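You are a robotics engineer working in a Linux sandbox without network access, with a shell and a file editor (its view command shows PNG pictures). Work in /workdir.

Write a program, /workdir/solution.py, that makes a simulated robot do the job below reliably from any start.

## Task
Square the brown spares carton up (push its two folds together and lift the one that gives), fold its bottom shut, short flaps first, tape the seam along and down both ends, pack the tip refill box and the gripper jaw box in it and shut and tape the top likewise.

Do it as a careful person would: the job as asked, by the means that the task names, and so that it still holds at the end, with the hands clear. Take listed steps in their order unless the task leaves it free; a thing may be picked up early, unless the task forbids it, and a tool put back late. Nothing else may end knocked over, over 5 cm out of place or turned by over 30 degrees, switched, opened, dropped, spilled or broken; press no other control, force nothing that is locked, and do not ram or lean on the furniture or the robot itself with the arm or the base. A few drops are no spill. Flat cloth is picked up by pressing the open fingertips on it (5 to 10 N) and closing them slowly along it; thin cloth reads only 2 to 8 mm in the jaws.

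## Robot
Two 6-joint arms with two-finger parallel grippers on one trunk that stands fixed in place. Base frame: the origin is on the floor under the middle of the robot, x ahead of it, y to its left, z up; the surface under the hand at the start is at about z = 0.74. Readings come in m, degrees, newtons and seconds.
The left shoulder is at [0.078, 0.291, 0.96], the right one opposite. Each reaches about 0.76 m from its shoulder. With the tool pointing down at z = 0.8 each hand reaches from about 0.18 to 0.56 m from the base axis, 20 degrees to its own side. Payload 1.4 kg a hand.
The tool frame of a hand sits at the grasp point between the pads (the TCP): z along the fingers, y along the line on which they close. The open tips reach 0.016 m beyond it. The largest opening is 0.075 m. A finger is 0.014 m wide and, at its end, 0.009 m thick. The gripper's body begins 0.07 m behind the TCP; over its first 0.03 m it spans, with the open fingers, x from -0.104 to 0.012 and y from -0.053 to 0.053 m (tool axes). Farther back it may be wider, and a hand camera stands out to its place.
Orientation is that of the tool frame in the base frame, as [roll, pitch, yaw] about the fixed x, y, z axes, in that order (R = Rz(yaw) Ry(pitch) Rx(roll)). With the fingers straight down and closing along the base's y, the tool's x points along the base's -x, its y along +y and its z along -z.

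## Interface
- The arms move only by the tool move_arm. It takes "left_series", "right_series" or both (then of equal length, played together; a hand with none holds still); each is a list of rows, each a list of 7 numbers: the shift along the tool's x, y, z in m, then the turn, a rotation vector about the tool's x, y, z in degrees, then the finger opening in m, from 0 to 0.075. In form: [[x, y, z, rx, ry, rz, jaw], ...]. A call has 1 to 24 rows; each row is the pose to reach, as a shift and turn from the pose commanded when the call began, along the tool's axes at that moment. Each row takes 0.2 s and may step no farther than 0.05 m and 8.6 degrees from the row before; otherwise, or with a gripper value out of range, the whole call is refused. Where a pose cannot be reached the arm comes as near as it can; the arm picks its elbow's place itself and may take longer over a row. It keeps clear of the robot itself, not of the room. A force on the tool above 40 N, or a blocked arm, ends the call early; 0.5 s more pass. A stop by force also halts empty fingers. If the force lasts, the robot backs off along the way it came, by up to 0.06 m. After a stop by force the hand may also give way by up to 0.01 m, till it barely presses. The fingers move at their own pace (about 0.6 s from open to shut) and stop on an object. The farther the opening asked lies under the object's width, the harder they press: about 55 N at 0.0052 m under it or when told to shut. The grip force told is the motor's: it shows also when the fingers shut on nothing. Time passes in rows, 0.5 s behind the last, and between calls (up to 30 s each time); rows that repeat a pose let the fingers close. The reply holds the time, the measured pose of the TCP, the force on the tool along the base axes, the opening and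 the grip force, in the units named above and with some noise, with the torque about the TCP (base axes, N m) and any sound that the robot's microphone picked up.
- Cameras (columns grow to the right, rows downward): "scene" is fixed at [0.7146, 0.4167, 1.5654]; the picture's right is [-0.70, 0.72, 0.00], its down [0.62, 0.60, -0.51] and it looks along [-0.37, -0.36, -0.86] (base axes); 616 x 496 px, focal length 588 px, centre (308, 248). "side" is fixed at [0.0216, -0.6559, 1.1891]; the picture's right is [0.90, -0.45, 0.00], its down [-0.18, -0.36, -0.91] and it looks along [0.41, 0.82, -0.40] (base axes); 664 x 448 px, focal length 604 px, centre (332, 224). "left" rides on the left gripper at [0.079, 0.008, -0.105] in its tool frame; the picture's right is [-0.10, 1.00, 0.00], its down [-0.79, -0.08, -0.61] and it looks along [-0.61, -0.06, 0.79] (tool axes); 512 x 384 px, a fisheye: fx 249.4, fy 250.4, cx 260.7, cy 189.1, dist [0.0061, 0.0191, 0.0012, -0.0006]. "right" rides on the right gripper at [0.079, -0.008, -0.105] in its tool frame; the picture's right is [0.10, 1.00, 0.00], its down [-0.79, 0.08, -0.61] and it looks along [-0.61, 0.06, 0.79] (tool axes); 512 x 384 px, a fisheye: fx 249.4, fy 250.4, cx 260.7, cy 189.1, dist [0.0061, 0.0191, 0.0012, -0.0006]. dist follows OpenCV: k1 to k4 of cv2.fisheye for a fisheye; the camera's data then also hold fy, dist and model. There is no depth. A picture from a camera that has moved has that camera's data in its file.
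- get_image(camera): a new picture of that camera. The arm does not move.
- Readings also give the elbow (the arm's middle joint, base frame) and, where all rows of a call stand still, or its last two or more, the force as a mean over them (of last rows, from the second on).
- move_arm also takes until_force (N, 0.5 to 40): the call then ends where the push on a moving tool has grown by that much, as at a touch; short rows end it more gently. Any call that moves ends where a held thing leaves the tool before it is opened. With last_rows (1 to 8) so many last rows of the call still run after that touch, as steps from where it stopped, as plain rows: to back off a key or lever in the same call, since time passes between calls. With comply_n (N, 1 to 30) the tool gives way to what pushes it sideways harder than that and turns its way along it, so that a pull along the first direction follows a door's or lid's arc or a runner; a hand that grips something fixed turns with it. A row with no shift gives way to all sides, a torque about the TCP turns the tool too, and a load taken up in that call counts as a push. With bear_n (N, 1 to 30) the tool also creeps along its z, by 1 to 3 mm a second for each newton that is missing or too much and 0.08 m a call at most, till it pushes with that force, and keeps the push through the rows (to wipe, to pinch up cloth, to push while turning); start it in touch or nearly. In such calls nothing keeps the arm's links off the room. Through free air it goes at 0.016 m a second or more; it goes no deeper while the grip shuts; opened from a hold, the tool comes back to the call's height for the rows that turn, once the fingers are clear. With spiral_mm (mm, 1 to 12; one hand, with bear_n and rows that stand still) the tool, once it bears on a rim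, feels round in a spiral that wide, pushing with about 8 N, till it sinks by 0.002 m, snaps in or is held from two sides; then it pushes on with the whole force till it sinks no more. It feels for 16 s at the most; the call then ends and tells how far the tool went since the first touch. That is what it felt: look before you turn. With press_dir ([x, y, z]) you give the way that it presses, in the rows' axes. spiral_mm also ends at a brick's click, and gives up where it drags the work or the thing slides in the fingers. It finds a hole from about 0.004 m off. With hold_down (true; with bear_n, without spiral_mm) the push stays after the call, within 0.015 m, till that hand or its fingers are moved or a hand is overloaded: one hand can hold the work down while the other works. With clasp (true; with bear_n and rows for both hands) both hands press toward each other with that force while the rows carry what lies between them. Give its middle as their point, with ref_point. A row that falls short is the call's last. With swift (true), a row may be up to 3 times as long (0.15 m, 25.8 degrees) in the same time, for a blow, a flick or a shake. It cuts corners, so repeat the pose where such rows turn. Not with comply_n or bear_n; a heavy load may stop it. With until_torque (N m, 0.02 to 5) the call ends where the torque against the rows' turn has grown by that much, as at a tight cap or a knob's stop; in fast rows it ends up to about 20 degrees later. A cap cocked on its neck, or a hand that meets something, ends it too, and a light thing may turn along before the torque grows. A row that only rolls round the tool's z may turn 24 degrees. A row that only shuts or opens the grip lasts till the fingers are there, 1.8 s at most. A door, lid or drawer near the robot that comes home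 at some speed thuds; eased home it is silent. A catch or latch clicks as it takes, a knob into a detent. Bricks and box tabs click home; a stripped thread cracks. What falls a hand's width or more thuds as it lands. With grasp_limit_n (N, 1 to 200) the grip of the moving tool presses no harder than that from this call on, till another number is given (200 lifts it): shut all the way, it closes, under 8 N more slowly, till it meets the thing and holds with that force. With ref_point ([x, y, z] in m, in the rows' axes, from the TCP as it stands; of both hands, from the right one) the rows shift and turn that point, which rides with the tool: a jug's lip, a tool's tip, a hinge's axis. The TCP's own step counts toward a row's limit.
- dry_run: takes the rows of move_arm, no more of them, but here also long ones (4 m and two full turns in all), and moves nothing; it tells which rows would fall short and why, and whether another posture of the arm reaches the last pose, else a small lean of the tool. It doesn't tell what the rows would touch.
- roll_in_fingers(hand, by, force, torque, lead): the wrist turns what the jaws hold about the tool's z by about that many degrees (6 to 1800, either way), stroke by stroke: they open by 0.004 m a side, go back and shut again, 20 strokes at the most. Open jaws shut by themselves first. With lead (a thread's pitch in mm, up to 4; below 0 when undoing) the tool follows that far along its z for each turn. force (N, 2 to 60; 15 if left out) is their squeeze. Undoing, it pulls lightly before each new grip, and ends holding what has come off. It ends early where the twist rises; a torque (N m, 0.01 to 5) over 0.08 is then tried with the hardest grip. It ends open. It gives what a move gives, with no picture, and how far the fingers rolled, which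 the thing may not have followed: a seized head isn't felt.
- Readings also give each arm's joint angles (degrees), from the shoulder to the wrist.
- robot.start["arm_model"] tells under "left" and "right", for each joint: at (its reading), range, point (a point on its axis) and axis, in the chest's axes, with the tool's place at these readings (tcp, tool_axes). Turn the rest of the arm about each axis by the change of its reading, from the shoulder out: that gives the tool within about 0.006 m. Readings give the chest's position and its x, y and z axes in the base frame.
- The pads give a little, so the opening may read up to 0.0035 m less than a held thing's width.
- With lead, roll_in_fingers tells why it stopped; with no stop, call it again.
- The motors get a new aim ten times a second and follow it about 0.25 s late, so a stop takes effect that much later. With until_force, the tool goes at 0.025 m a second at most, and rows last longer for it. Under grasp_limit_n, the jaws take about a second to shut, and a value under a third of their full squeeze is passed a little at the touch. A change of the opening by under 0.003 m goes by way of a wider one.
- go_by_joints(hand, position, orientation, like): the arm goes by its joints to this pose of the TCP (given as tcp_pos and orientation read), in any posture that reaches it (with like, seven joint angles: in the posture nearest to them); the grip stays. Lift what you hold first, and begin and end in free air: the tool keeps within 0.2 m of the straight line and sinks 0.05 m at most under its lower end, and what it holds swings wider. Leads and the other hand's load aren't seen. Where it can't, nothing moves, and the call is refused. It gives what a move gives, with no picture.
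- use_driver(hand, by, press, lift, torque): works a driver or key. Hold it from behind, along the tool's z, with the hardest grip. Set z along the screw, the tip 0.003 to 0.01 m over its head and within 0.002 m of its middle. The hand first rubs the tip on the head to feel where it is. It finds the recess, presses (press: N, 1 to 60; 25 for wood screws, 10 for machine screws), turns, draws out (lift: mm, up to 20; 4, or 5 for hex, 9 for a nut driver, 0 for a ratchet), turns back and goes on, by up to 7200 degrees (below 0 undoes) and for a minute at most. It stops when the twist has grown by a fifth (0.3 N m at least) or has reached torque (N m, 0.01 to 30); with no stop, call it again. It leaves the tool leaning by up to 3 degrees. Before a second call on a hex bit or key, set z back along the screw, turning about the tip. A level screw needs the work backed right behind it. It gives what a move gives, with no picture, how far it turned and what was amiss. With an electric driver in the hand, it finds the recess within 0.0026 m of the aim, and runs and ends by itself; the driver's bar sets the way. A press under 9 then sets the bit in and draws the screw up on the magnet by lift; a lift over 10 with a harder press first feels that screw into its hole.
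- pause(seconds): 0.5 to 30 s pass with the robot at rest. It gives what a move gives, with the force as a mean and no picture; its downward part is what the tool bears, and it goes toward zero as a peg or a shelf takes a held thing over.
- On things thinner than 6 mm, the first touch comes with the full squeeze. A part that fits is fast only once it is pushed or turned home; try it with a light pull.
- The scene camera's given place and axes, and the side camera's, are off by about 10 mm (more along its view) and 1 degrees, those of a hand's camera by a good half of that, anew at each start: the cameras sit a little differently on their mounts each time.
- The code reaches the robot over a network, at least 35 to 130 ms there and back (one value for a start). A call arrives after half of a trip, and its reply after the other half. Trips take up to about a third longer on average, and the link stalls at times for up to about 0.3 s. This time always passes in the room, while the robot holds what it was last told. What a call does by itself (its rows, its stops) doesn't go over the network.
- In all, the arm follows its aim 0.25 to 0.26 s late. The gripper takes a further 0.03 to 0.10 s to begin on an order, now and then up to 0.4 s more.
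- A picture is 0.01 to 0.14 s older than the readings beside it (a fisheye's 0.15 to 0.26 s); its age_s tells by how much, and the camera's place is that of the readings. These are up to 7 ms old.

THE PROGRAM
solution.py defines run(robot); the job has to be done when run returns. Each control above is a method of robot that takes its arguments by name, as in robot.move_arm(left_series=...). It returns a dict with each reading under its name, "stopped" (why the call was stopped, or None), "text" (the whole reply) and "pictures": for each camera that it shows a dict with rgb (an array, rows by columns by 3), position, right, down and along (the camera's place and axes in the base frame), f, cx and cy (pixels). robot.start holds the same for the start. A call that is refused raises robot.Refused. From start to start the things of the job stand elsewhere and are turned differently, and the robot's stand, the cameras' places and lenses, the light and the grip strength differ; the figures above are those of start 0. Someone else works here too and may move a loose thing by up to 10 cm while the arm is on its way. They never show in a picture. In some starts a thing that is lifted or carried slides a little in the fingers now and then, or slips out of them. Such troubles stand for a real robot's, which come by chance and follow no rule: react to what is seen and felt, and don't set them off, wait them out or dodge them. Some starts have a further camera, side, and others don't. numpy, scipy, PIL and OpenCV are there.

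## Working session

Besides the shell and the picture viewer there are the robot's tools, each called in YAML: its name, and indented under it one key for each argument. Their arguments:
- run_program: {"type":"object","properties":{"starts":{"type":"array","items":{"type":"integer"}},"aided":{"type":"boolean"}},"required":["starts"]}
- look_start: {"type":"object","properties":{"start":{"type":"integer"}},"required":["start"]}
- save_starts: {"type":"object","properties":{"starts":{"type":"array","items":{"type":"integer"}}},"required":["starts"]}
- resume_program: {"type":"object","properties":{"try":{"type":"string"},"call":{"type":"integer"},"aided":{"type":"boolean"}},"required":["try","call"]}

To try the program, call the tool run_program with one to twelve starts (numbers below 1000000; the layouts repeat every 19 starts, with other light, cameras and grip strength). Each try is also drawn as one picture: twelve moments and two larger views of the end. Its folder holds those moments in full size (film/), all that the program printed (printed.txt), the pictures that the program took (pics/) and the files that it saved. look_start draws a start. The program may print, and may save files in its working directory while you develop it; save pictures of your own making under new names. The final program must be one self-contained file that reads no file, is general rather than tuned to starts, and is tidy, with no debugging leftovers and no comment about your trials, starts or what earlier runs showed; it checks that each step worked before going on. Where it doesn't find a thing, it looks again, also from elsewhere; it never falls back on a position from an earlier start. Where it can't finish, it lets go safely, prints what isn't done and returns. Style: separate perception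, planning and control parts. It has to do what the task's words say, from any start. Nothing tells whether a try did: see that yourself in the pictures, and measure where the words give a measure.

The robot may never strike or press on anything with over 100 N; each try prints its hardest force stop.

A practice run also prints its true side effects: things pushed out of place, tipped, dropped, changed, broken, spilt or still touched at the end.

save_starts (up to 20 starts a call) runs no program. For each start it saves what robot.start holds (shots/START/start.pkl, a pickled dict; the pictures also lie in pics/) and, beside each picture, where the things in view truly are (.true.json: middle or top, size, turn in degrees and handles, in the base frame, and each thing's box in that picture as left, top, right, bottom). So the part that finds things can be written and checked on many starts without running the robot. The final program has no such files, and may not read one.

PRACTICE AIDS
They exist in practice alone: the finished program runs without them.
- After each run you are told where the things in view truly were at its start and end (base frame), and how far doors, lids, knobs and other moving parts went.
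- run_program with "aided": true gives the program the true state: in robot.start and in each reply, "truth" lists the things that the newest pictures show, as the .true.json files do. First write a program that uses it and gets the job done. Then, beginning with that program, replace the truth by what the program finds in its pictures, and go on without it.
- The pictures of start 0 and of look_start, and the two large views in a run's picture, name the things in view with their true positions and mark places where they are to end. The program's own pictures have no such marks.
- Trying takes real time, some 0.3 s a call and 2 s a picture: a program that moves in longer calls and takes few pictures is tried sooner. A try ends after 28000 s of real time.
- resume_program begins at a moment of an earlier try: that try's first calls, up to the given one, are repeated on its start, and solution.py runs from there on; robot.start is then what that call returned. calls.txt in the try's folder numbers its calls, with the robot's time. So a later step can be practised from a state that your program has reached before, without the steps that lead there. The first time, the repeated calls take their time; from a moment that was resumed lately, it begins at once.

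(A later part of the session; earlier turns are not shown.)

run_program:
  starts: [0,1,4,7,9,10,11,12]
  aided: true

```text
start 0: the program ran to its end; ended at 1318 s after 709 calls; force stops 0; side effects: none; picture: runs/065_start0/film.png
truly, at the start (base frame, m): brown spares carton middle [0.37, 0.056, 0.742], turned -118.0 degrees; tip refill box middle [0.371, 0.332, 0.761], turned 128.0 degrees; brown spares carton inside top [0.331, 0.076, 0.814], turned -118.0 degrees; gripper jaw box middle [0.51, -0.242, 0.758], turned 130.0 degrees; brown spares carton back wall middle [0.305, -0.068, 0.75], turned to 178.0 degrees (shut 90.0, open 0.0); brown spares carton right wall middle [0.289, -0.099, 0.744], turned to 2.0 degrees (shut 90.0, open 0.0); brown spares carton back top flap middle [0.382, -0.108, 0.75], turned to 0.0 degrees (shut 90.0, open 0.0); brown spares carton right top flap middle [0.362, -0.137, 0.744], turned to -0.0 degrees (shut 90.0, open 0.0); brown spares carton back bottom flap middle [0.229, -0.028, 0.75], turned to 0.0 degrees (shut 90.0, open 0.0); brown spares carton left bottom flap middle [0.314, 0.125, 0.748], turned to 0.0 degrees (shut 90.0, open 0.0); brown spares carton front top flap middle [0.447, 0.016, 0.742], turned to 0.0 degrees (shut 90.0, open 0.0); brown spares carton front bottom flap middle [0.294, 0.096, 0.742], turned to 0.0 degrees (shut 90.0, open 0.0); brown spares carton left wall middle [0.387, 0.087, 0.748], turned to 2.0 degrees (shut 90.0, open 0.0); brown spares carton left top flap middle [0.46, 0.049, 0.748], turned to 0.0 degrees (shut 90.0, open 0.0); blue tape gun middle [0.33, -0.329, 0.769], turned -82.0 degrees; leaflet middle [0.697, 0.065, 0.873], turned -77.0 degrees
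truly, at the end (base frame, m): brown spares carton middle [0.46, 0.024, 0.792], turned -34.0 degrees; tip refill box middle [0.379, -0.06, 0.768], turned 146.0 degrees; brown spares carton inside top [0.42, -0.035, 0.748], turned -34.0 degrees; gripper jaw box middle [0.425, 0.009, 0.765], turned -33.0 degrees; blue tape gun middle [0.332, -0.333, 0.769], turned -81.0 degrees; brown spares carton back top flap middle [0.402, -0.067, 0.843], turned to 90.2 degrees (shut 90.0, open 0.0); brown spares carton back wall middle [0.382, -0.097, 0.792], turned to 91.5 degrees (shut 90.0, open 0.0); brown spares carton right top flap middle [0.48, -0.077, 0.836], turned to 95.3 degrees (shut 90.0, open 0.0); brown spares carton left top flap middle [0.363, 0.004, 0.839], turned to 90.0 degrees (shut 90.0, open 0.0); brown spares carton left wall middle [0.333, 0.024, 0.792], turned to 88.5 degrees (shut 90.0, open 0.0); brown spares carton right wall middle [0.509, -0.097, 0.792], turned to 88.5 degrees (shut 90.0, open 0.0); brown spares carton front top flap middle [0.44, -0.006, 0.843], turned to 90.3 degrees (shut 90.0, open 0.0); brown spares carton back bottom flap middle [0.402, -0.067, 0.742], turned to 90.0 degrees (shut 90.0, open 0.0); brown spares carton left bottom flap middle [0.363, 0.004, 0.745], turned to 89.7 degrees (shut 90.0, open 0.0); brown spares carton front bottom flap middle [0.44, -0.006, 0.742], turned to 90.0 degrees (shut 90.0, open 0.0)
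truly, parts that move: brown spares carton back wall turns from 90 (shut) to 0 (open) degrees: 178 at the start, 45 to 178 on the way, 91.5 at the end; brown spares carton right wall turns from 90 (shut) to 0 (open) degrees: 2 at the start, 2 to 135 on the way, 88.5 at the end; brown spares carton back top flap turns from 90 (shut) to 0 (open) degrees: 0 at the start, -0.3 to 90.5 on the way, 90.2 at the end; brown spares carton right top flap turns from 90 (shut) to 0 (open) degrees: -0 at the start, -50.3 to 160.2 on the way, 95.3 at the end; brown spares carton back bottom flap turns from 90 (shut) to 0 (open) degrees: 0 at the start, -1.9 to 90.5 on the way, 90 at the end; brown spares carton left bottom flap turns from 90 (shut) to 0 (open) degrees: 0 at the start, 0 to 159.9 on the way, 89.7 at the end; brown spares carton front top flap turns from 90 (shut) to 0 (open) degrees: 0 at the start, -1.4 to 90.4 on the way, 90.3 at the end; brown spares carton front bottom flap turns from 90 (shut) to 0 (open) degrees: 0 at the start, 0 to 90.5 on the way, 90 at the end
[372] tape [100. 100.  90.]
[707] tape [100. 100. 100.]
The carton is packed, shut and taped.
[709] END 1318s cpu 266

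start 1: the program ran to its end; ended at 523 s after 270 calls; force stops 0; side effects: none; picture: runs/065_start1/film.png
truly, at the start (base frame, m): brown spares carton middle [0.455, 0.088, 0.742], turned -106.0 degrees; tip refill box middle [0.516, 0.347, 0.761], turned 1.0 degrees; brown spares carton inside top [0.412, 0.1, 0.813], turned -106.0 degrees; gripper jaw box middle [0.578, -0.242, 0.758], turned -132.0 degrees; blue tape gun middle [0.38, -0.329, 0.769], turned -82.0 degrees; brown spares carton right wall middle [0.407, -0.081, 0.744], turned to 2.0 degrees (shut 90.0, open 0.0); brown spares carton right bottom flap middle [0.328, -0.058, 0.744], turned to -0.0 degrees (shut 90.0, open 0.0); brown spares carton right top flap middle [0.486, -0.103, 0.744], turned to -0.0 degrees (shut 90.0, open 0.0); brown spares carton back wall middle [0.417, -0.047, 0.751], turned to 178.0 degrees (shut 90.0, open 0.0); brown spares carton back bottom flap middle [0.334, -0.023, 0.751], turned to 0.0 degrees (shut 90.0, open 0.0); brown spares carton left bottom flap middle [0.385, 0.144, 0.748], turned to 0.0 degrees (shut 90.0, open 0.0)
truly, at the end (base frame, m): brown spares carton middle [0.367, 0.141, 0.742], turned -90.0 degrees; tip refill box middle [0.516, 0.347, 0.761], turned 1.0 degrees; brown spares carton inside top [0.322, 0.141, 0.814], turned -90.0 degrees; gripper jaw box middle [0.588, -0.354, 0.758], turned -165.0 degrees; brown spares carton left bottom flap middle [0.284, 0.176, 0.748], turned to 0.1 degrees (shut 90.0, open 0.0); brown spares carton left wall middle [0.367, 0.177, 0.748], turned to 2.0 degrees (shut 90.0, open 0.0); blue tape gun middle [0.383, -0.447, 0.769], turned -83.0 degrees; brown spares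 carton front bottom flap middle [0.281, 0.141, 0.742], turned to -0.1 degrees (shut 90.0, open 0.0); brown spares carton left top flap middle [0.449, 0.177, 0.748], turned to 0.1 degrees (shut 90.0, open 0.0); brown spares carton front top flap middle [0.453, 0.142, 0.742], turned to 0.0 degrees (shut 90.0, open 0.0); brown spares carton right bottom flap middle [0.286, -0.034, 0.744], turned to 0.1 degrees (shut 90.0, open 0.0); brown spares carton right wall middle [0.368, -0.034, 0.744], turned to 2.0 degrees (shut 90.0, open 0.0); brown spares carton back bottom flap middle [0.282, 0.001, 0.751], turned to -0.1 degrees (shut 90.0, open 0.0); brown spares carton back wall middle [0.368, 0.002, 0.751], turned to 178.0 degrees (shut 90.0, open 0.0); brown spares carton right top flap middle [0.451, -0.033, 0.744], turned to 0.1 degrees (shut 90.0, open 0.0); brown spares carton back top flap middle [0.454, 0.002, 0.751], turned to -0.2 degrees (shut 90.0, open 0.0)
truly, parts that move: brown spares carton right wall turns from 90 (shut) to 0 (open) degrees: 2 at the start, 2 to 2 on the way, 2 at the end; brown spares carton right bottom flap turns from 90 (shut) to 0 (open) degrees: -0 at the start, -0 to 0.1 on the way, 0.1 at the end; brown spares carton right top flap turns from 90 (shut) to 0 (open) degrees: -0 at the start, -0 to 0.1 on the way, 0.1 at the end; brown spares carton back wall turns from 90 (shut) to 0 (open) degrees: 178 at the start, 178 to 178 on the way, 178 at the end; brown spares carton back bottom flap turns from 90 (shut) to 0 (open) degrees: 0 at the start, -0.1 to 0 on the way, -0.1 at the end; brown spares carton left bottom flap turns from 90 (shut) to 0 (open) degrees: 0 at the start, 0 to 0.1 on the way, 0.1 at the end; brown spares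 carton front bottom flap turns from 90 (shut) to 0 (open) degrees: 0 at the start, -0.1 to 0.1 on the way, -0.1 at the end; brown spares carton left wall turns from 90 (shut) to 0 (open) degrees: 2 at the start, 2 to 2 on the way, 2 at the end
[141] INTERRUPTED push_folds:355<square_up:295 the fingers missed the folds
[164] INTERRUPTED push_folds:355<square_up:295 the fingers missed the folds
[186] INTERRUPTED push_folds:355<square_up:295 the fingers missed the folds
[210] INTERRUPTED push_folds:355<square_up:295 the fingers missed the folds
[232] INTERRUPTED push_folds:355<square_up:295 the fingers missed the folds
[265] INTERRUPTED push_folds:371<square_up:295 the folds did not give
Gave up: the folds did not give. Not done: square the carton up; stand it on its top; fold its bottom shut and tape it; turn the carton over; pack the tip refill box; push it to one side; pack the gripper jaw box; fold the top shut and tape it; take the hands away.
[270] END 523s cpu 125

start 4: the program ran to its end; ended at 1387 s after 739 calls; force stops 0; side effects: none; picture: runs/065_start4/film.png
truly, at the start (base frame, m): brown spares carton middle [0.352, 0.111, 0.742], turned -77.0 degrees; tip refill box middle [0.56, 0.33, 0.761], turned -103.0 degrees; brown spares carton inside top [0.308, 0.101, 0.813], turned -77.0 degrees; gripper jaw box middle [0.529, -0.304, 0.758], turned 68.0 degrees; blue tape gun middle [0.28, -0.279, 0.769], turned -82.0 degrees; brown spares carton right bottom flap middle [0.311, -0.078, 0.744], turned to -0.0 degrees (shut 90.0, open 0.0)
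truly, at the end (base frame, m): brown spares carton middle [0.46, 0.031, 0.792], turned -37.0 degrees; tip refill box middle [0.37, -0.045, 0.768], turned 144.0 degrees; brown spares carton inside top [0.417, -0.026, 0.748], turned -37.0 degrees; gripper jaw box middle [0.419, 0.005, 0.765], turned -38.0 degrees; blue tape gun middle [0.288, -0.28, 0.769], turned -80.0 degrees; brown spares carton back top flap middle [0.399, -0.058, 0.843], turned to 89.9 degrees (shut 90.0, open 0.0); brown spares carton back wall middle [0.378, -0.086, 0.792], turned to 91.5 degrees (shut 90.0, open 0.0); brown spares carton right top flap middle [0.476, -0.071, 0.836], turned to 95.2 degrees (shut 90.0, open 0.0); brown spares carton left top flap middle [0.362, 0.015, 0.839], turned to 90.0 degrees (shut 90.0, open 0.0); brown spares carton left wall middle [0.333, 0.036, 0.792], turned to 88.5 degrees (shut 90.0, open 0.0); brown spares carton right wall middle [0.505, -0.091, 0.792], turned to 88.5 degrees (shut 90.0, open 0.0); brown spares carton front top flap middle [0.439, 0.003, 0.843], turned to 90.3 degrees (shut 90.0, open 0.0); brown spares carton back bottom flap middle [0.399, -0.058, 0.742], turned to 90.0 degrees (shut 90.0, open 0.0); brown spares carton left bottom flap middle [0.362, 0.015, 0.745], turned to 89.7 degrees (shut 90.0, open 0.0); brown spares carton front bottom flap middle [0.439, 0.003, 0.742], turned to 90.0 degrees (shut 90.0, open 0.0)
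truly, parts that move: brown spares carton right bottom flap turns from 90 (shut) to 0 (open) degrees: -0 at the start, -0 to 159.7 on the way, 89.7 at the end; brown spares carton left wall turns from 90 (shut) to 0 (open) degrees: 2 at the start, 2 to 135 on the way, 88.5 at the end; brown spares carton left top flap turns from 90 (shut) to 0 (open) degrees: 0 at the start, -51.7 to 133.5 on the way, 90 at the end; brown spares carton left bottom flap turns from 90 (shut) to 0 (open) degrees: 0 at the start, 0 to 160.1 on the way, 89.7 at the end; brown spares carton front top flap turns from 90 (shut) to 0 (open) degrees: 0 at the start, -1.5 to 90.4 on the way, 90.3 at the end; brown spares carton front bottom flap turns from 90 (shut) to 0 (open) degrees: 0 at the start, 0 to 90.6 on the way, 90 at the end; brown spares carton back wall turns from 90 (shut) to 0 (open) degrees: 178 at the start, 45 to 178 on the way, 91.5 at the end; brown spares carton back top flap turns from 90 (shut) to 0 (open) degrees: 0 at the start, -0.5 to 90.5 on the way, 89.9 at the end
[382] tape [100. 100. 100.]
[480] INTERRUPTED splay:648<open_wide:653 a short flap sprang back
[737] tape [100. 100. 100.]
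The carton is packed, shut and taped.
[739] END 1387s cpu 290

start 7: the program ran to its end; ended at 1701 s after 812 calls; force stops 0; side effects: none; picture: runs/065_start7/film.png
truly, at the start (base frame, m): brown spares carton middle [0.396, 0.151, 0.742], turned -95.0 degrees; tip refill box middle [0.388, 0.368, 0.761], turned 81.0 degrees; brown spares carton inside top [0.352, 0.155, 0.813], turned -95.0 degrees; gripper jaw box middle [0.451, -0.188, 0.758], turned -69.0 degrees; blue tape gun middle [0.28, -0.279, 0.769], turned -82.0 degrees; brown spares carton left bottom flap middle [0.317, 0.194, 0.748], turned to 0.0 degrees (shut 90.0, open 0.0); brown spares carton left wall middle [0.399, 0.186, 0.748], turned to 2.0 degrees (shut 90.0, open 0.0); brown spares carton front bottom flap middle [0.31, 0.159, 0.742], turned to 0.0 degrees (shut 90.0, open 0.0); brown spares carton left top flap middle [0.481, 0.178, 0.748], turned to 0.0 degrees (shut 90.0, open 0.0); brown spares carton front top flap middle [0.482, 0.143, 0.742], turned to 0.0 degrees (shut 90.0, open 0.0); brown spares carton back bottom flap middle [0.297, 0.02, 0.751], turned to 0.0 degrees (shut 90.0, open 0.0); leaflet middle [0.669, 0.179, 0.873], turned -80.0 degrees; brown spares carton back wall middle [0.383, 0.012, 0.751], turned to 178.0 degrees (shut 90.0, open 0.0); brown spares carton right wall middle [0.38, -0.024, 0.744], turned to 2.0 degrees (shut 90.0, open 0.0); brown spares carton right bottom flap middle [0.298, -0.016, 0.744], turned to -0.0 degrees (shut 90.0, open 0.0); brown spares carton back top flap middle [0.469, 0.003, 0.751], turned to 0.0 degrees (shut 90.0, open 0.0)
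truly, at the end (base frame, m): brown spares carton middle [0.396, 0.4, 0.793], turned -95.0 degrees; tip refill box middle [0.278, 0.372, 0.768], turned -95.0 degrees; brown spares carton inside top [0.325, 0.406, 0.748], turned -95.0 degrees; gripper jaw box middle [0.329, 0.361, 0.765], turned -95.0 degrees; brown spares carton right top flap middle [0.315, 0.283, 0.873], turned to -21.1 degrees (shut 90.0, open 0.0); brown spares carton back top flap middle [0.255, 0.405, 0.879], turned to 4.7 degrees (shut 90.0, open 0.0); brown spares carton front top flap middle [0.421, 0.398, 0.869], turned to -45.0 degrees (shut 90.0, open 0.0); brown spares carton right wall middle [0.316, 0.296, 0.793], turned to 87.2 degrees (shut 90.0, open 0.0); brown spares carton left top flap middle [0.332, 0.474, 0.847], turned to 78.6 degrees (shut 90.0, open 0.0); blue tape gun middle [0.282, -0.279, 0.769], turned -81.0 degrees; brown spares carton back wall middle [0.253, 0.405, 0.792], turned to 92.8 degrees (shut 90.0, open 0.0); brown spares carton right bottom flap middle [0.317, 0.332, 0.746], turned to 89.7 degrees (shut 90.0, open 0.0); brown spares carton back bottom flap middle [0.289, 0.402, 0.742], turned to 89.7 degrees (shut 90.0, open 0.0); brown spares carton front bottom flap middle [0.361, 0.403, 0.742], turned to 89.9 degrees (shut 90.0, open 0.0); brown spares carton left wall middle [0.333, 0.509, 0.793], turned to 87.2 degrees (shut 90.0, open 0.0); brown spares carton left bottom flap middle [0.332, 0.473, 0.746], turned to 89.7 degrees (shut 90.0, open 0.0)
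truly, parts that move: brown spares carton left bottom flap turns from 90 (shut) to 0 (open) degrees: 0 at the start, 0 to 160.5 on the way, 89.7 at the end; brown spares carton left wall turns from 90 (shut) to 0 (open) degrees: 2 at the start, 2 to 135 on the way, 87.2 at the end; brown spares carton front bottom flap turns from 90 (shut) to 0 (open) degrees: 0 at the start, 0 to 90.6 on the way, 89.9 at the end; brown spares carton left top flap turns from 90 (shut) to 0 (open) degrees: 0 at the start, -42.4 to 133.5 on the way, 78.6 at the end; brown spares carton front top flap turns from 90 (shut) to 0 (open) degrees: 0 at the start, -139 to 90.4 on the way, -45 at the end; brown spares carton back bottom flap turns from 90 (shut) to 0 (open) degrees: 0 at the start, -0.7 to 90.5 on the way, 89.7 at the end; brown spares carton back wall turns from 90 (shut) to 0 (open) degrees: 178 at the start, 45 to 178 on the way, 92.8 at the end; brown spares carton right wall turns from 90 (shut) to 0 (open) degrees: 2 at the start, 2 to 135 on the way, 87.2 at the end
[84] INTERRUPTED confirm:88<pick:149 the gripper jaw box has moved
[89] INTERRUPTED view:58<find:68 a pose was out of reach
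[93] INTERRUPTED view:58<find:68 a pose was out of reach
[97] INTERRUPTED view:58<find:68 a pose was out of reach
[101] INTERRUPTED view:58<find:68 a pose was out of reach
[253] INTERRUPTED fold_short_flaps:515<fold_flaps:486 a short flap sprang back
[399] tape [100. 100. 100.]
[706] INTERRUPTED go:142<put:180 stopped in row 24 (right hand): the held thing left the tool; the commanded pose is now the measured one
[790] tape [ nan  93. 100.]
Gave up: the carton is nowhere to be seen. Not done: fold the top shut and tape it; take the hands away.
[812] END 1701s cpu 542

start 9: the program ran to its end; ended at 1538 s after 861 calls; force stops 0; side effects: none; picture: runs/065_start9/film.png
truly, at the start (base frame, m): brown spares carton middle [0.377, 0.124, 0.742], turned -63.0 degrees; tip refill box middle [0.427, 0.354, 0.761], turned -7.0 degrees; brown spares carton inside top [0.337, 0.103, 0.813], turned -63.0 degrees; gripper jaw box middle [0.452, -0.199, 0.758], turned 6.0 degrees; brown spares carton back bottom flap middle [0.364, -0.04, 0.751], turned to 0.0 degrees (shut 90.0, open 0.0); brown spares carton right bottom flap middle [0.384, -0.07, 0.744], turned to -0.0 degrees (shut 90.0, open 0.0); brown spares carton front bottom flap middle [0.3, 0.084, 0.742], turned to 0.0 degrees (shut 90.0, open 0.0); brown spares carton left bottom flap middle [0.287, 0.117, 0.748], turned to 0.0 degrees (shut 90.0, open 0.0); brown spares carton back wall middle [0.441, -0.001, 0.751], turned to 178.0 degrees (shut 90.0, open 0.0); brown spares carton right wall middle [0.457, -0.032, 0.744], turned to 2.0 degrees (shut 90.0, open 0.0); brown spares carton left wall middle [0.36, 0.155, 0.748], turned to 2.0 degrees (shut 90.0, open 0.0); brown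 spares carton back top flap middle [0.518, 0.039, 0.751], turned to 0.0 degrees (shut 90.0, open 0.0); brown spares carton right top flap middle [0.53, 0.006, 0.744], turned to -0.0 degrees (shut 90.0, open 0.0); blue tape gun middle [0.28, -0.329, 0.769], turned -82.0 degrees; brown spares carton front top flap middle [0.453, 0.163, 0.742], turned to 0.0 degrees (shut 90.0, open 0.0); brown spares carton left top flap middle [0.434, 0.193, 0.748], turned to 0.0 degrees (shut 90.0, open 0.0)
truly, at the end (base frame, m): brown spares carton middle [0.456, 0.027, 0.792], turned -34.0 degrees; tip refill box middle [0.371, -0.055, 0.768], turned -34.0 degrees; brown spares carton inside top [0.415, -0.032, 0.748], turned -34.0 degrees; gripper jaw box middle [0.417, -0.002, 0.765], turned 144.0 degrees; brown spares carton right top flap middle [0.476, -0.074, 0.836], turned to 95.5 degrees (shut 90.0, open 0.0); brown spares carton left top flap middle [0.358, 0.007, 0.839], turned to 90.0 degrees (shut 90.0, open 0.0); brown spares carton back top flap middle [0.398, -0.064, 0.843], turned to 90.2 degrees (shut 90.0, open 0.0); brown spares carton right wall middle [0.505, -0.093, 0.792], turned to 88.5 degrees (shut 90.0, open 0.0); brown spares carton left wall middle [0.328, 0.026, 0.792], turned to 88.5 degrees (shut 90.0, open 0.0); brown spares carton back wall middle [0.378, -0.094, 0.792], turned to 91.5 degrees (shut 90.0, open 0.0); brown spares carton front top flap middle [0.436, -0.003, 0.843], turned to 90.3 degrees (shut 90.0, open 0.0); brown spares carton right bottom flap middle [0.475, -0.074, 0.745], turned to 89.7 degrees (shut 90.0, open 0.0); brown spares carton left bottom flap middle [0.358, 0.007, 0.745], turned to 89.7 degrees (shut 90.0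, open 0.0); brown spares carton back bottom flap middle [0.398, -0.064, 0.742], turned to 90.0 degrees (shut 90.0, open 0.0); brown spares carton front bottom flap middle [0.436, -0.003, 0.742], turned to 90.0 degrees (shut 90.0, open 0.0); leaflet middle [0.701, 0.014, 0.873], turned -93.0 degrees
truly, parts that move: brown spares carton back bottom flap turns from 90 (shut) to 0 (open) degrees: 0 at the start, -2 to 90.5 on the way, 90 at the end; brown spares carton right bottom flap turns from 90 (shut) to 0 (open) degrees: -0 at the start, -0.1 to 159.5 on the way, 89.7 at the end; brown spares carton front bottom flap turns from 90 (shut) to 0 (open) degrees: 0 at the start, -1.1 to 90.6 on the way, 90 at the end; brown spares carton left bottom flap turns from 90 (shut) to 0 (open) degrees: 0 at the start, 0 to 159.2 on the way, 89.7 at the end; brown spares carton back wall turns from 90 (shut) to 0 (open) degrees: 178 at the start, 45 to 178 on the way, 91.5 at the end; brown spares carton right wall turns from 90 (shut) to 0 (open) degrees: 2 at the start, 2 to 135 on the way, 88.5 at the end; brown spares carton left wall turns from 90 (shut) to 0 (open) degrees: 2 at the start, 2 to 135 on the way, 88.5 at the end; brown spares carton back top flap turns from 90 (shut) to 0 (open) degrees: 0 at the start, -0.9 to 90.4 on the way, 90.2 at the end
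[174] INTERRUPTED square_up:297 the carton did not open
[420] tape [100. 100. 100.]
[533] INTERRUPTED go:142<pack:684 stopped in row 1 (left hand): the held thing left the tool; the commanded pose is now the measured one
[726] INTERRUPTED go:142<tape:571 stopped in row 7 (right hand): the held thing left the tool; the commanded pose is now the measured one
[739] INTERRUPTED pick:153<take_gun:565 the fingers met the tape gun
[758] INTERRUPTED go:142<tape:571 stopped in row 8 (right hand): the held thing left the tool; the commanded pose is now the measured one
[770] INTERRUPTED pick:153<take_gun:565 the fingers met the tape gun
[782] INTERRUPTED pick:153<take_gun:565 the fingers met the tape gun
[851] tape [  0. 100. 100.]
[856] tape [  0. 100. 100.]
[861] tape [  0. 100. 100.]
[861] INTERRUPTED check_tape:630<close_end:481 the tape did not take everywhere
[861] END 1537s cpu 337

start 10: the program ran to its end; ended at 1373 s after 720 calls; force stops 0; side effects: none; picture: runs/065_start10/film.png
truly, at the start (base frame, m): brown spares carton middle [0.363, -0.002, 0.742], turned -59.0 degrees; tip refill box middle [0.391, 0.257, 0.761], turned -16.0 degrees; brown spares carton inside top [0.325, -0.025, 0.813], turned -59.0 degrees; gripper jaw box middle [0.579, -0.369, 0.758], turned -167.0 degrees; blue tape gun middle [0.33, -0.379, 0.769], turned -82.0 degrees; brown spares carton left wall middle [0.345, 0.029, 0.748], turned to 2.0 degrees (shut 90.0, open 0.0); brown spares carton left top flap middle [0.416, 0.071, 0.748], turned to 0.0 degrees (shut 90.0, open 0.0); brown spares carton left bottom flap middle [0.274, -0.014, 0.748], turned to 0.0 degrees (shut 90.0, open 0.0); brown spares carton front top flap middle [0.437,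 0.043, 0.742], turned to 0.0 degrees (shut 90.0, open 0.0); brown spares carton front bottom flap middle [0.289, -0.046, 0.742], turned to 0.0 degrees (shut 90.0, open 0.0); brown spares carton right bottom flap middle [0.383, -0.194, 0.744], turned to -0.0 degrees (shut 90.0, open 0.0); brown spares carton back wall middle [0.435, -0.121, 0.751], turned to 178.0 degrees (shut 90.0, open 0.0); brown spares carton back top flap middle [0.509, -0.077, 0.751], turned to 0.0 degrees (shut 90.0, open 0.0); brown spares carton back bottom flap middle [0.362, -0.166, 0.751], turned to 0.0 degrees (shut 90.0, open 0.0)
truly, at the end (base frame, m): brown spares carton middle [0.47, 0.03, 0.792], turned -34.0 degrees; tip refill box middle [0.387, -0.054, 0.768], turned -34.0 degrees; brown spares carton inside top [0.43, -0.03, 0.748], turned -34.0 degrees; gripper jaw box middle [0.43, -0.001, 0.765], turned -32.0 degrees; blue tape gun middle [0.328, -0.384, 0.769], turned -84.0 degrees; brown spares carton back top flap middle [0.413, -0.062, 0.843], turned to 90.3 degrees (shut 90.0, open 0.0); brown spares carton back wall middle [0.393, -0.092, 0.792], turned to 91.6 degrees (shut 90.0, open 0.0); brown spares carton left top flap middle [0.373, 0.009, 0.839], turned to 90.0 degrees (shut 90.0, open 0.0); brown spares carton left wall middle [0.342, 0.028, 0.792], turned to 88.4 degrees (shut 90.0, open 0.0); brown spares carton right top flap middle [0.49, -0.071, 0.835], turned to 96.0 degrees (shut 90.0, open 0.0); brown spares carton front top flap middle [0.45, 0.0, 0.843], turned to 90.4 degrees (shut 90.0, open 0.0); brown spares carton right wall middle [0.52, -0.09, 0.792], turned to 88.4 degrees (shut 90.0, open 0.0); brown spares carton back bottom flap middle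 [0.413, -0.062, 0.742], turned to 90.0 degrees (shut 90.0, open 0.0); brown spares carton left bottom flap middle [0.373, 0.009, 0.745], turned to 89.7 degrees (shut 90.0, open 0.0); brown spares carton front bottom flap middle [0.45, 0.0, 0.742], turned to 90.0 degrees (shut 90.0, open 0.0)
truly, parts that move: brown spares carton left wall turns from 90 (shut) to 0 (open) degrees: 2 at the start, 2 to 135 on the way, 88.4 at the end; brown spares carton left top flap turns from 90 (shut) to 0 (open) degrees: 0 at the start, -39.8 to 133.5 on the way, 90 at the end; brown spares carton left bottom flap turns from 90 (shut) to 0 (open) degrees: 0 at the start, 0 to 159.8 on the way, 89.7 at the end; brown spares carton front top flap turns from 90 (shut) to 0 (open) degrees: 0 at the start, -0.8 to 90.5 on the way, 90.4 at the end; brown spares carton front bottom flap turns from 90 (shut) to 0 (open) degrees: 0 at the start, 0 to 90.6 on the way, 90 at the end; brown spares carton right bottom flap turns from 90 (shut) to 0 (open) degrees: -0 at the start, -0 to 160.5 on the way, 89.7 at the end; brown spares carton back wall turns from 90 (shut) to 0 (open) degrees: 178 at the start, 45 to 178 on the way, 91.6 at the end; brown spares carton back top flap turns from 90 (shut) to 0 (open) degrees: 0 at the start, -0.8 to 90.6 on the way, 90.3 at the end
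[386] tape [100. 100. 100.]
[718] tape [100. 100. 100.]
The carton is packed, shut and taped.
[720] END 1373s cpu 286

start 11: the program ran to its end; ended at 1631 s after 857 calls; force stops 0; side effects: none; picture: runs/065_start11/film.png
truly, at the start (base frame, m): tip refill box middle [0.516, 0.3, 0.761], turned -117.0 degrees; brown spares carton inside top [0.409, 0.081, 0.813], turned -122.0 degrees; gripper jaw box middle [0.582, -0.341, 0.758], turned 148.0 degrees; blue tape gun middle [0.33, -0.379, 0.769], turned -82.0 degrees; brown spares carton right top flap middle [0.423, -0.135, 0.744], turned to -0.0 degrees (shut 90.0, open 0.0); brown spares carton right wall middle [0.353, -0.091, 0.744], turned to 2.0 degrees (shut 90.0, open 0.0)
truly, at the end (base frame, m): brown spares carton middle [0.457, 0.014, 0.792], turned -35.0 degrees; tip refill box middle [0.375, -0.064, 0.768], turned 142.0 degrees; brown spares carton inside top [0.415, -0.045, 0.748], turned -35.0 degrees; gripper jaw box middle [0.423, -0.008, 0.765], turned -37.0 degrees; blue tape gun middle [0.332, -0.382, 0.769], turned -85.0 degrees; brown spares carton back top flap middle [0.397, -0.077, 0.843], turned to 90.3 degrees (shut 90.0, open 0.0); brown spares carton back wall middle [0.377, -0.106, 0.792], turned to 91.5 degrees (shut 90.0, open 0.0); brown spares carton right top flap middle [0.475, -0.088, 0.836], turned to 95.4 degrees (shut 90.0, open 0.0); brown spares carton left top flap middle [0.359, -0.004, 0.839], turned to 90.0 degrees (shut 90.0, open 0.0); brown spares carton left wall middle [0.329, 0.015, 0.792], turned to 88.5 degrees (shut 90.0, open 0.0); brown spares carton right wall middle [0.504, -0.108, 0.792], turned to 88.5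 degrees (shut 90.0, open 0.0); brown spares carton front top flap middle [0.436, -0.016, 0.843], turned to 90.3 degrees (shut 90.0, open 0.0); brown spares carton back bottom flap middle [0.397, -0.077, 0.742], turned to 90.0 degrees (shut 90.0, open 0.0); brown spares carton right bottom flap middle [0.475, -0.088, 0.745], turned to 89.7 degrees (shut 90.0, open 0.0); brown spares carton left bottom flap middle [0.359, -0.004, 0.745], turned to 89.7 degrees (shut 90.0, open 0.0)
truly, parts that move: brown spares carton right top flap turns from 90 (shut) to 0 (open) degrees: -0 at the start, -44.4 to 160.5 on the way, 95.4 at the end; brown spares carton right wall turns from 90 (shut) to 0 (open) degrees: 2 at the start, 2 to 135 on the way, 88.5 at the end; brown spares carton left bottom flap turns from 90 (shut) to 0 (open) degrees: 0 at the start, 0 to 160.3 on the way, 89.7 at the end; brown spares carton front bottom flap turns from 90 (shut) to 0 (open) degrees: 0 at the start, 0 to 90.5 on the way, 90.2 at the end; brown spares carton left wall turns from 90 (shut) to 0 (open) degrees: 2 at the start, 2 to 135 on the way, 88.5 at the end; brown spares carton back bottom flap turns from 90 (shut) to 0 (open) degrees: 0 at the start, -0.5 to 90.5 on the way, 90 at the end; brown spares carton left top flap turns from 90 (shut) to 0 (open) degrees: 0 at the start, -42.8 to 133.5 on the way, 90 at the end; brown spares carton front top flap turns from 90 (shut) to 0 (open) degrees: 0 at the start, -1 to 90.5 on the way, 90.3 at the end
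[190] INTERRUPTED push_folds:355<square_up:295 the fingers missed the folds
[232] INTERRUPTED square_up:297 the carton did not open
[271] INTERRUPTED push_folds:371<square_up:295 the folds did not give
[503] tape [100. 100. 100.]
[661] INTERRUPTED pick:153<take_box:669 the fingers met the gripper jaw box
[855] tape [100. 100. 100.]
The carton is packed, shut and taped.
[857] END 1631s cpu 356

start 12: the program ran to its end; ended at 1306 s after 695 calls; force stops 0; side effects: none; picture: runs/065_start12/film.png
truly, at the start (base frame, m): brown spares carton middle [0.374, 0.122, 0.742], turned -86.0 degrees; tip refill box middle [0.488, 0.367, 0.761], turned -111.0 degrees; brown spares carton inside top [0.33, 0.119, 0.813], turned -86.0 degrees; gripper jaw box middle [0.467, -0.25, 0.758], turned 139.0 degrees; blue tape gun middle [0.28, -0.329, 0.769], turned -82.0 degrees; brown spares carton left bottom flap middle [0.29, 0.151, 0.748], turned to 0.0 degrees (shut 90.0, open 0.0); brown spares carton right bottom flap middle [0.306, -0.059, 0.744], turned to -0.0 degrees (shut 90.0, open 0.0); brown spares carton right wall middle [0.388, -0.052, 0.744], turned to 2.0 degrees (shut 90.0, open 0.0)
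truly, at the end (base frame, m): brown spares carton middle [0.466, 0.018, 0.792], turned -34.0 degrees; tip refill box middle [0.384, -0.063, 0.768], turned 146.0 degrees; brown spares carton inside top [0.425, -0.041, 0.748], turned -34.0 degrees; gripper jaw box middle [0.422, -0.007, 0.765], turned -36.0 degrees; blue tape gun middle [0.276, -0.337, 0.769], turned -85.0 degrees; brown spares carton back top flap middle [0.408, -0.073, 0.843], turned to 90.3 degrees (shut 90.0, open 0.0); brown spares carton back wall middle [0.388, -0.103, 0.792], turned to 91.5 degrees (shut 90.0, open 0.0); brown spares carton right top flap middle [0.485, -0.083, 0.836], turned to 95.1 degrees (shut 90.0, open 0.0); brown spares carton left top flap middle [0.368, -0.002, 0.839], turned to 90.0 degrees (shut 90.0, open 0.0); brown spares carton left wall middle [0.338, 0.018, 0.792], turned to 88.5 degrees (shut 90.0, open 0.0); brown spares carton front top flap middle [0.445, -0.012, 0.843], turned to 90.3 degrees (shut 90.0, open 0.0); brown spares carton right wall middle [0.515, -0.103, 0.792], turned to 88.5 degrees (shut 90.0, open 0.0); brown spares carton back bottom flap middle [0.408, -0.073, 0.742], turned to 90.0 degrees (shut 90.0, open 0.0); brown spares carton left bottom flap middle [0.368, -0.002, 0.745], turned to 89.7 degrees (shut 90.0, open 0.0); brown spares carton front bottom flap middle [0.445, -0.012, 0.742], turned to 90.0 degrees (shut 90.0, open 0.0)
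truly, parts that move: brown spares carton left bottom flap turns from 90 (shut) to 0 (open) degrees: 0 at the start, 0 to 161.2 on the way, 89.7 at the end; brown spares carton right bottom flap turns from 90 (shut) to 0 (open) degrees: -0 at the start, -0 to 159.5 on the way, 89.7 at the end; brown spares carton right wall turns from 90 (shut) to 0 (open) degrees: 2 at the start, 2 to 135 on the way, 88.5 at the end; brown spares carton left wall turns from 90 (shut) to 0 (open) degrees: 2 at the start, 2 to 135 on the way, 88.5 at the end; brown spares carton left top flap turns from 90 (shut) to 0 (open) degrees: 0 at the start, -40.5 to 133.5 on the way, 90 at the end; brown spares carton front bottom flap turns from 90 (shut) to 0 (open) degrees: 0 at the start, 0 to 90.9 on the way, 90 at the end; brown spares carton front top flap turns from 90 (shut) to 0 (open) degrees: 0 at the start, -0.6 to 90.5 on the way, 90.3 at the end; brown spares carton back wall turns from 90 (shut) to 0 (open) degrees: 178 at the start, 45 to 178 on the way, 91.5 at the end
[365] tape [100. 100.  nan]
[370] tape [100. 100. 100.]
[693] tape [100. 100. 100.]
The carton is packed, shut and taped.
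[695] END 1306s cpu 271
```

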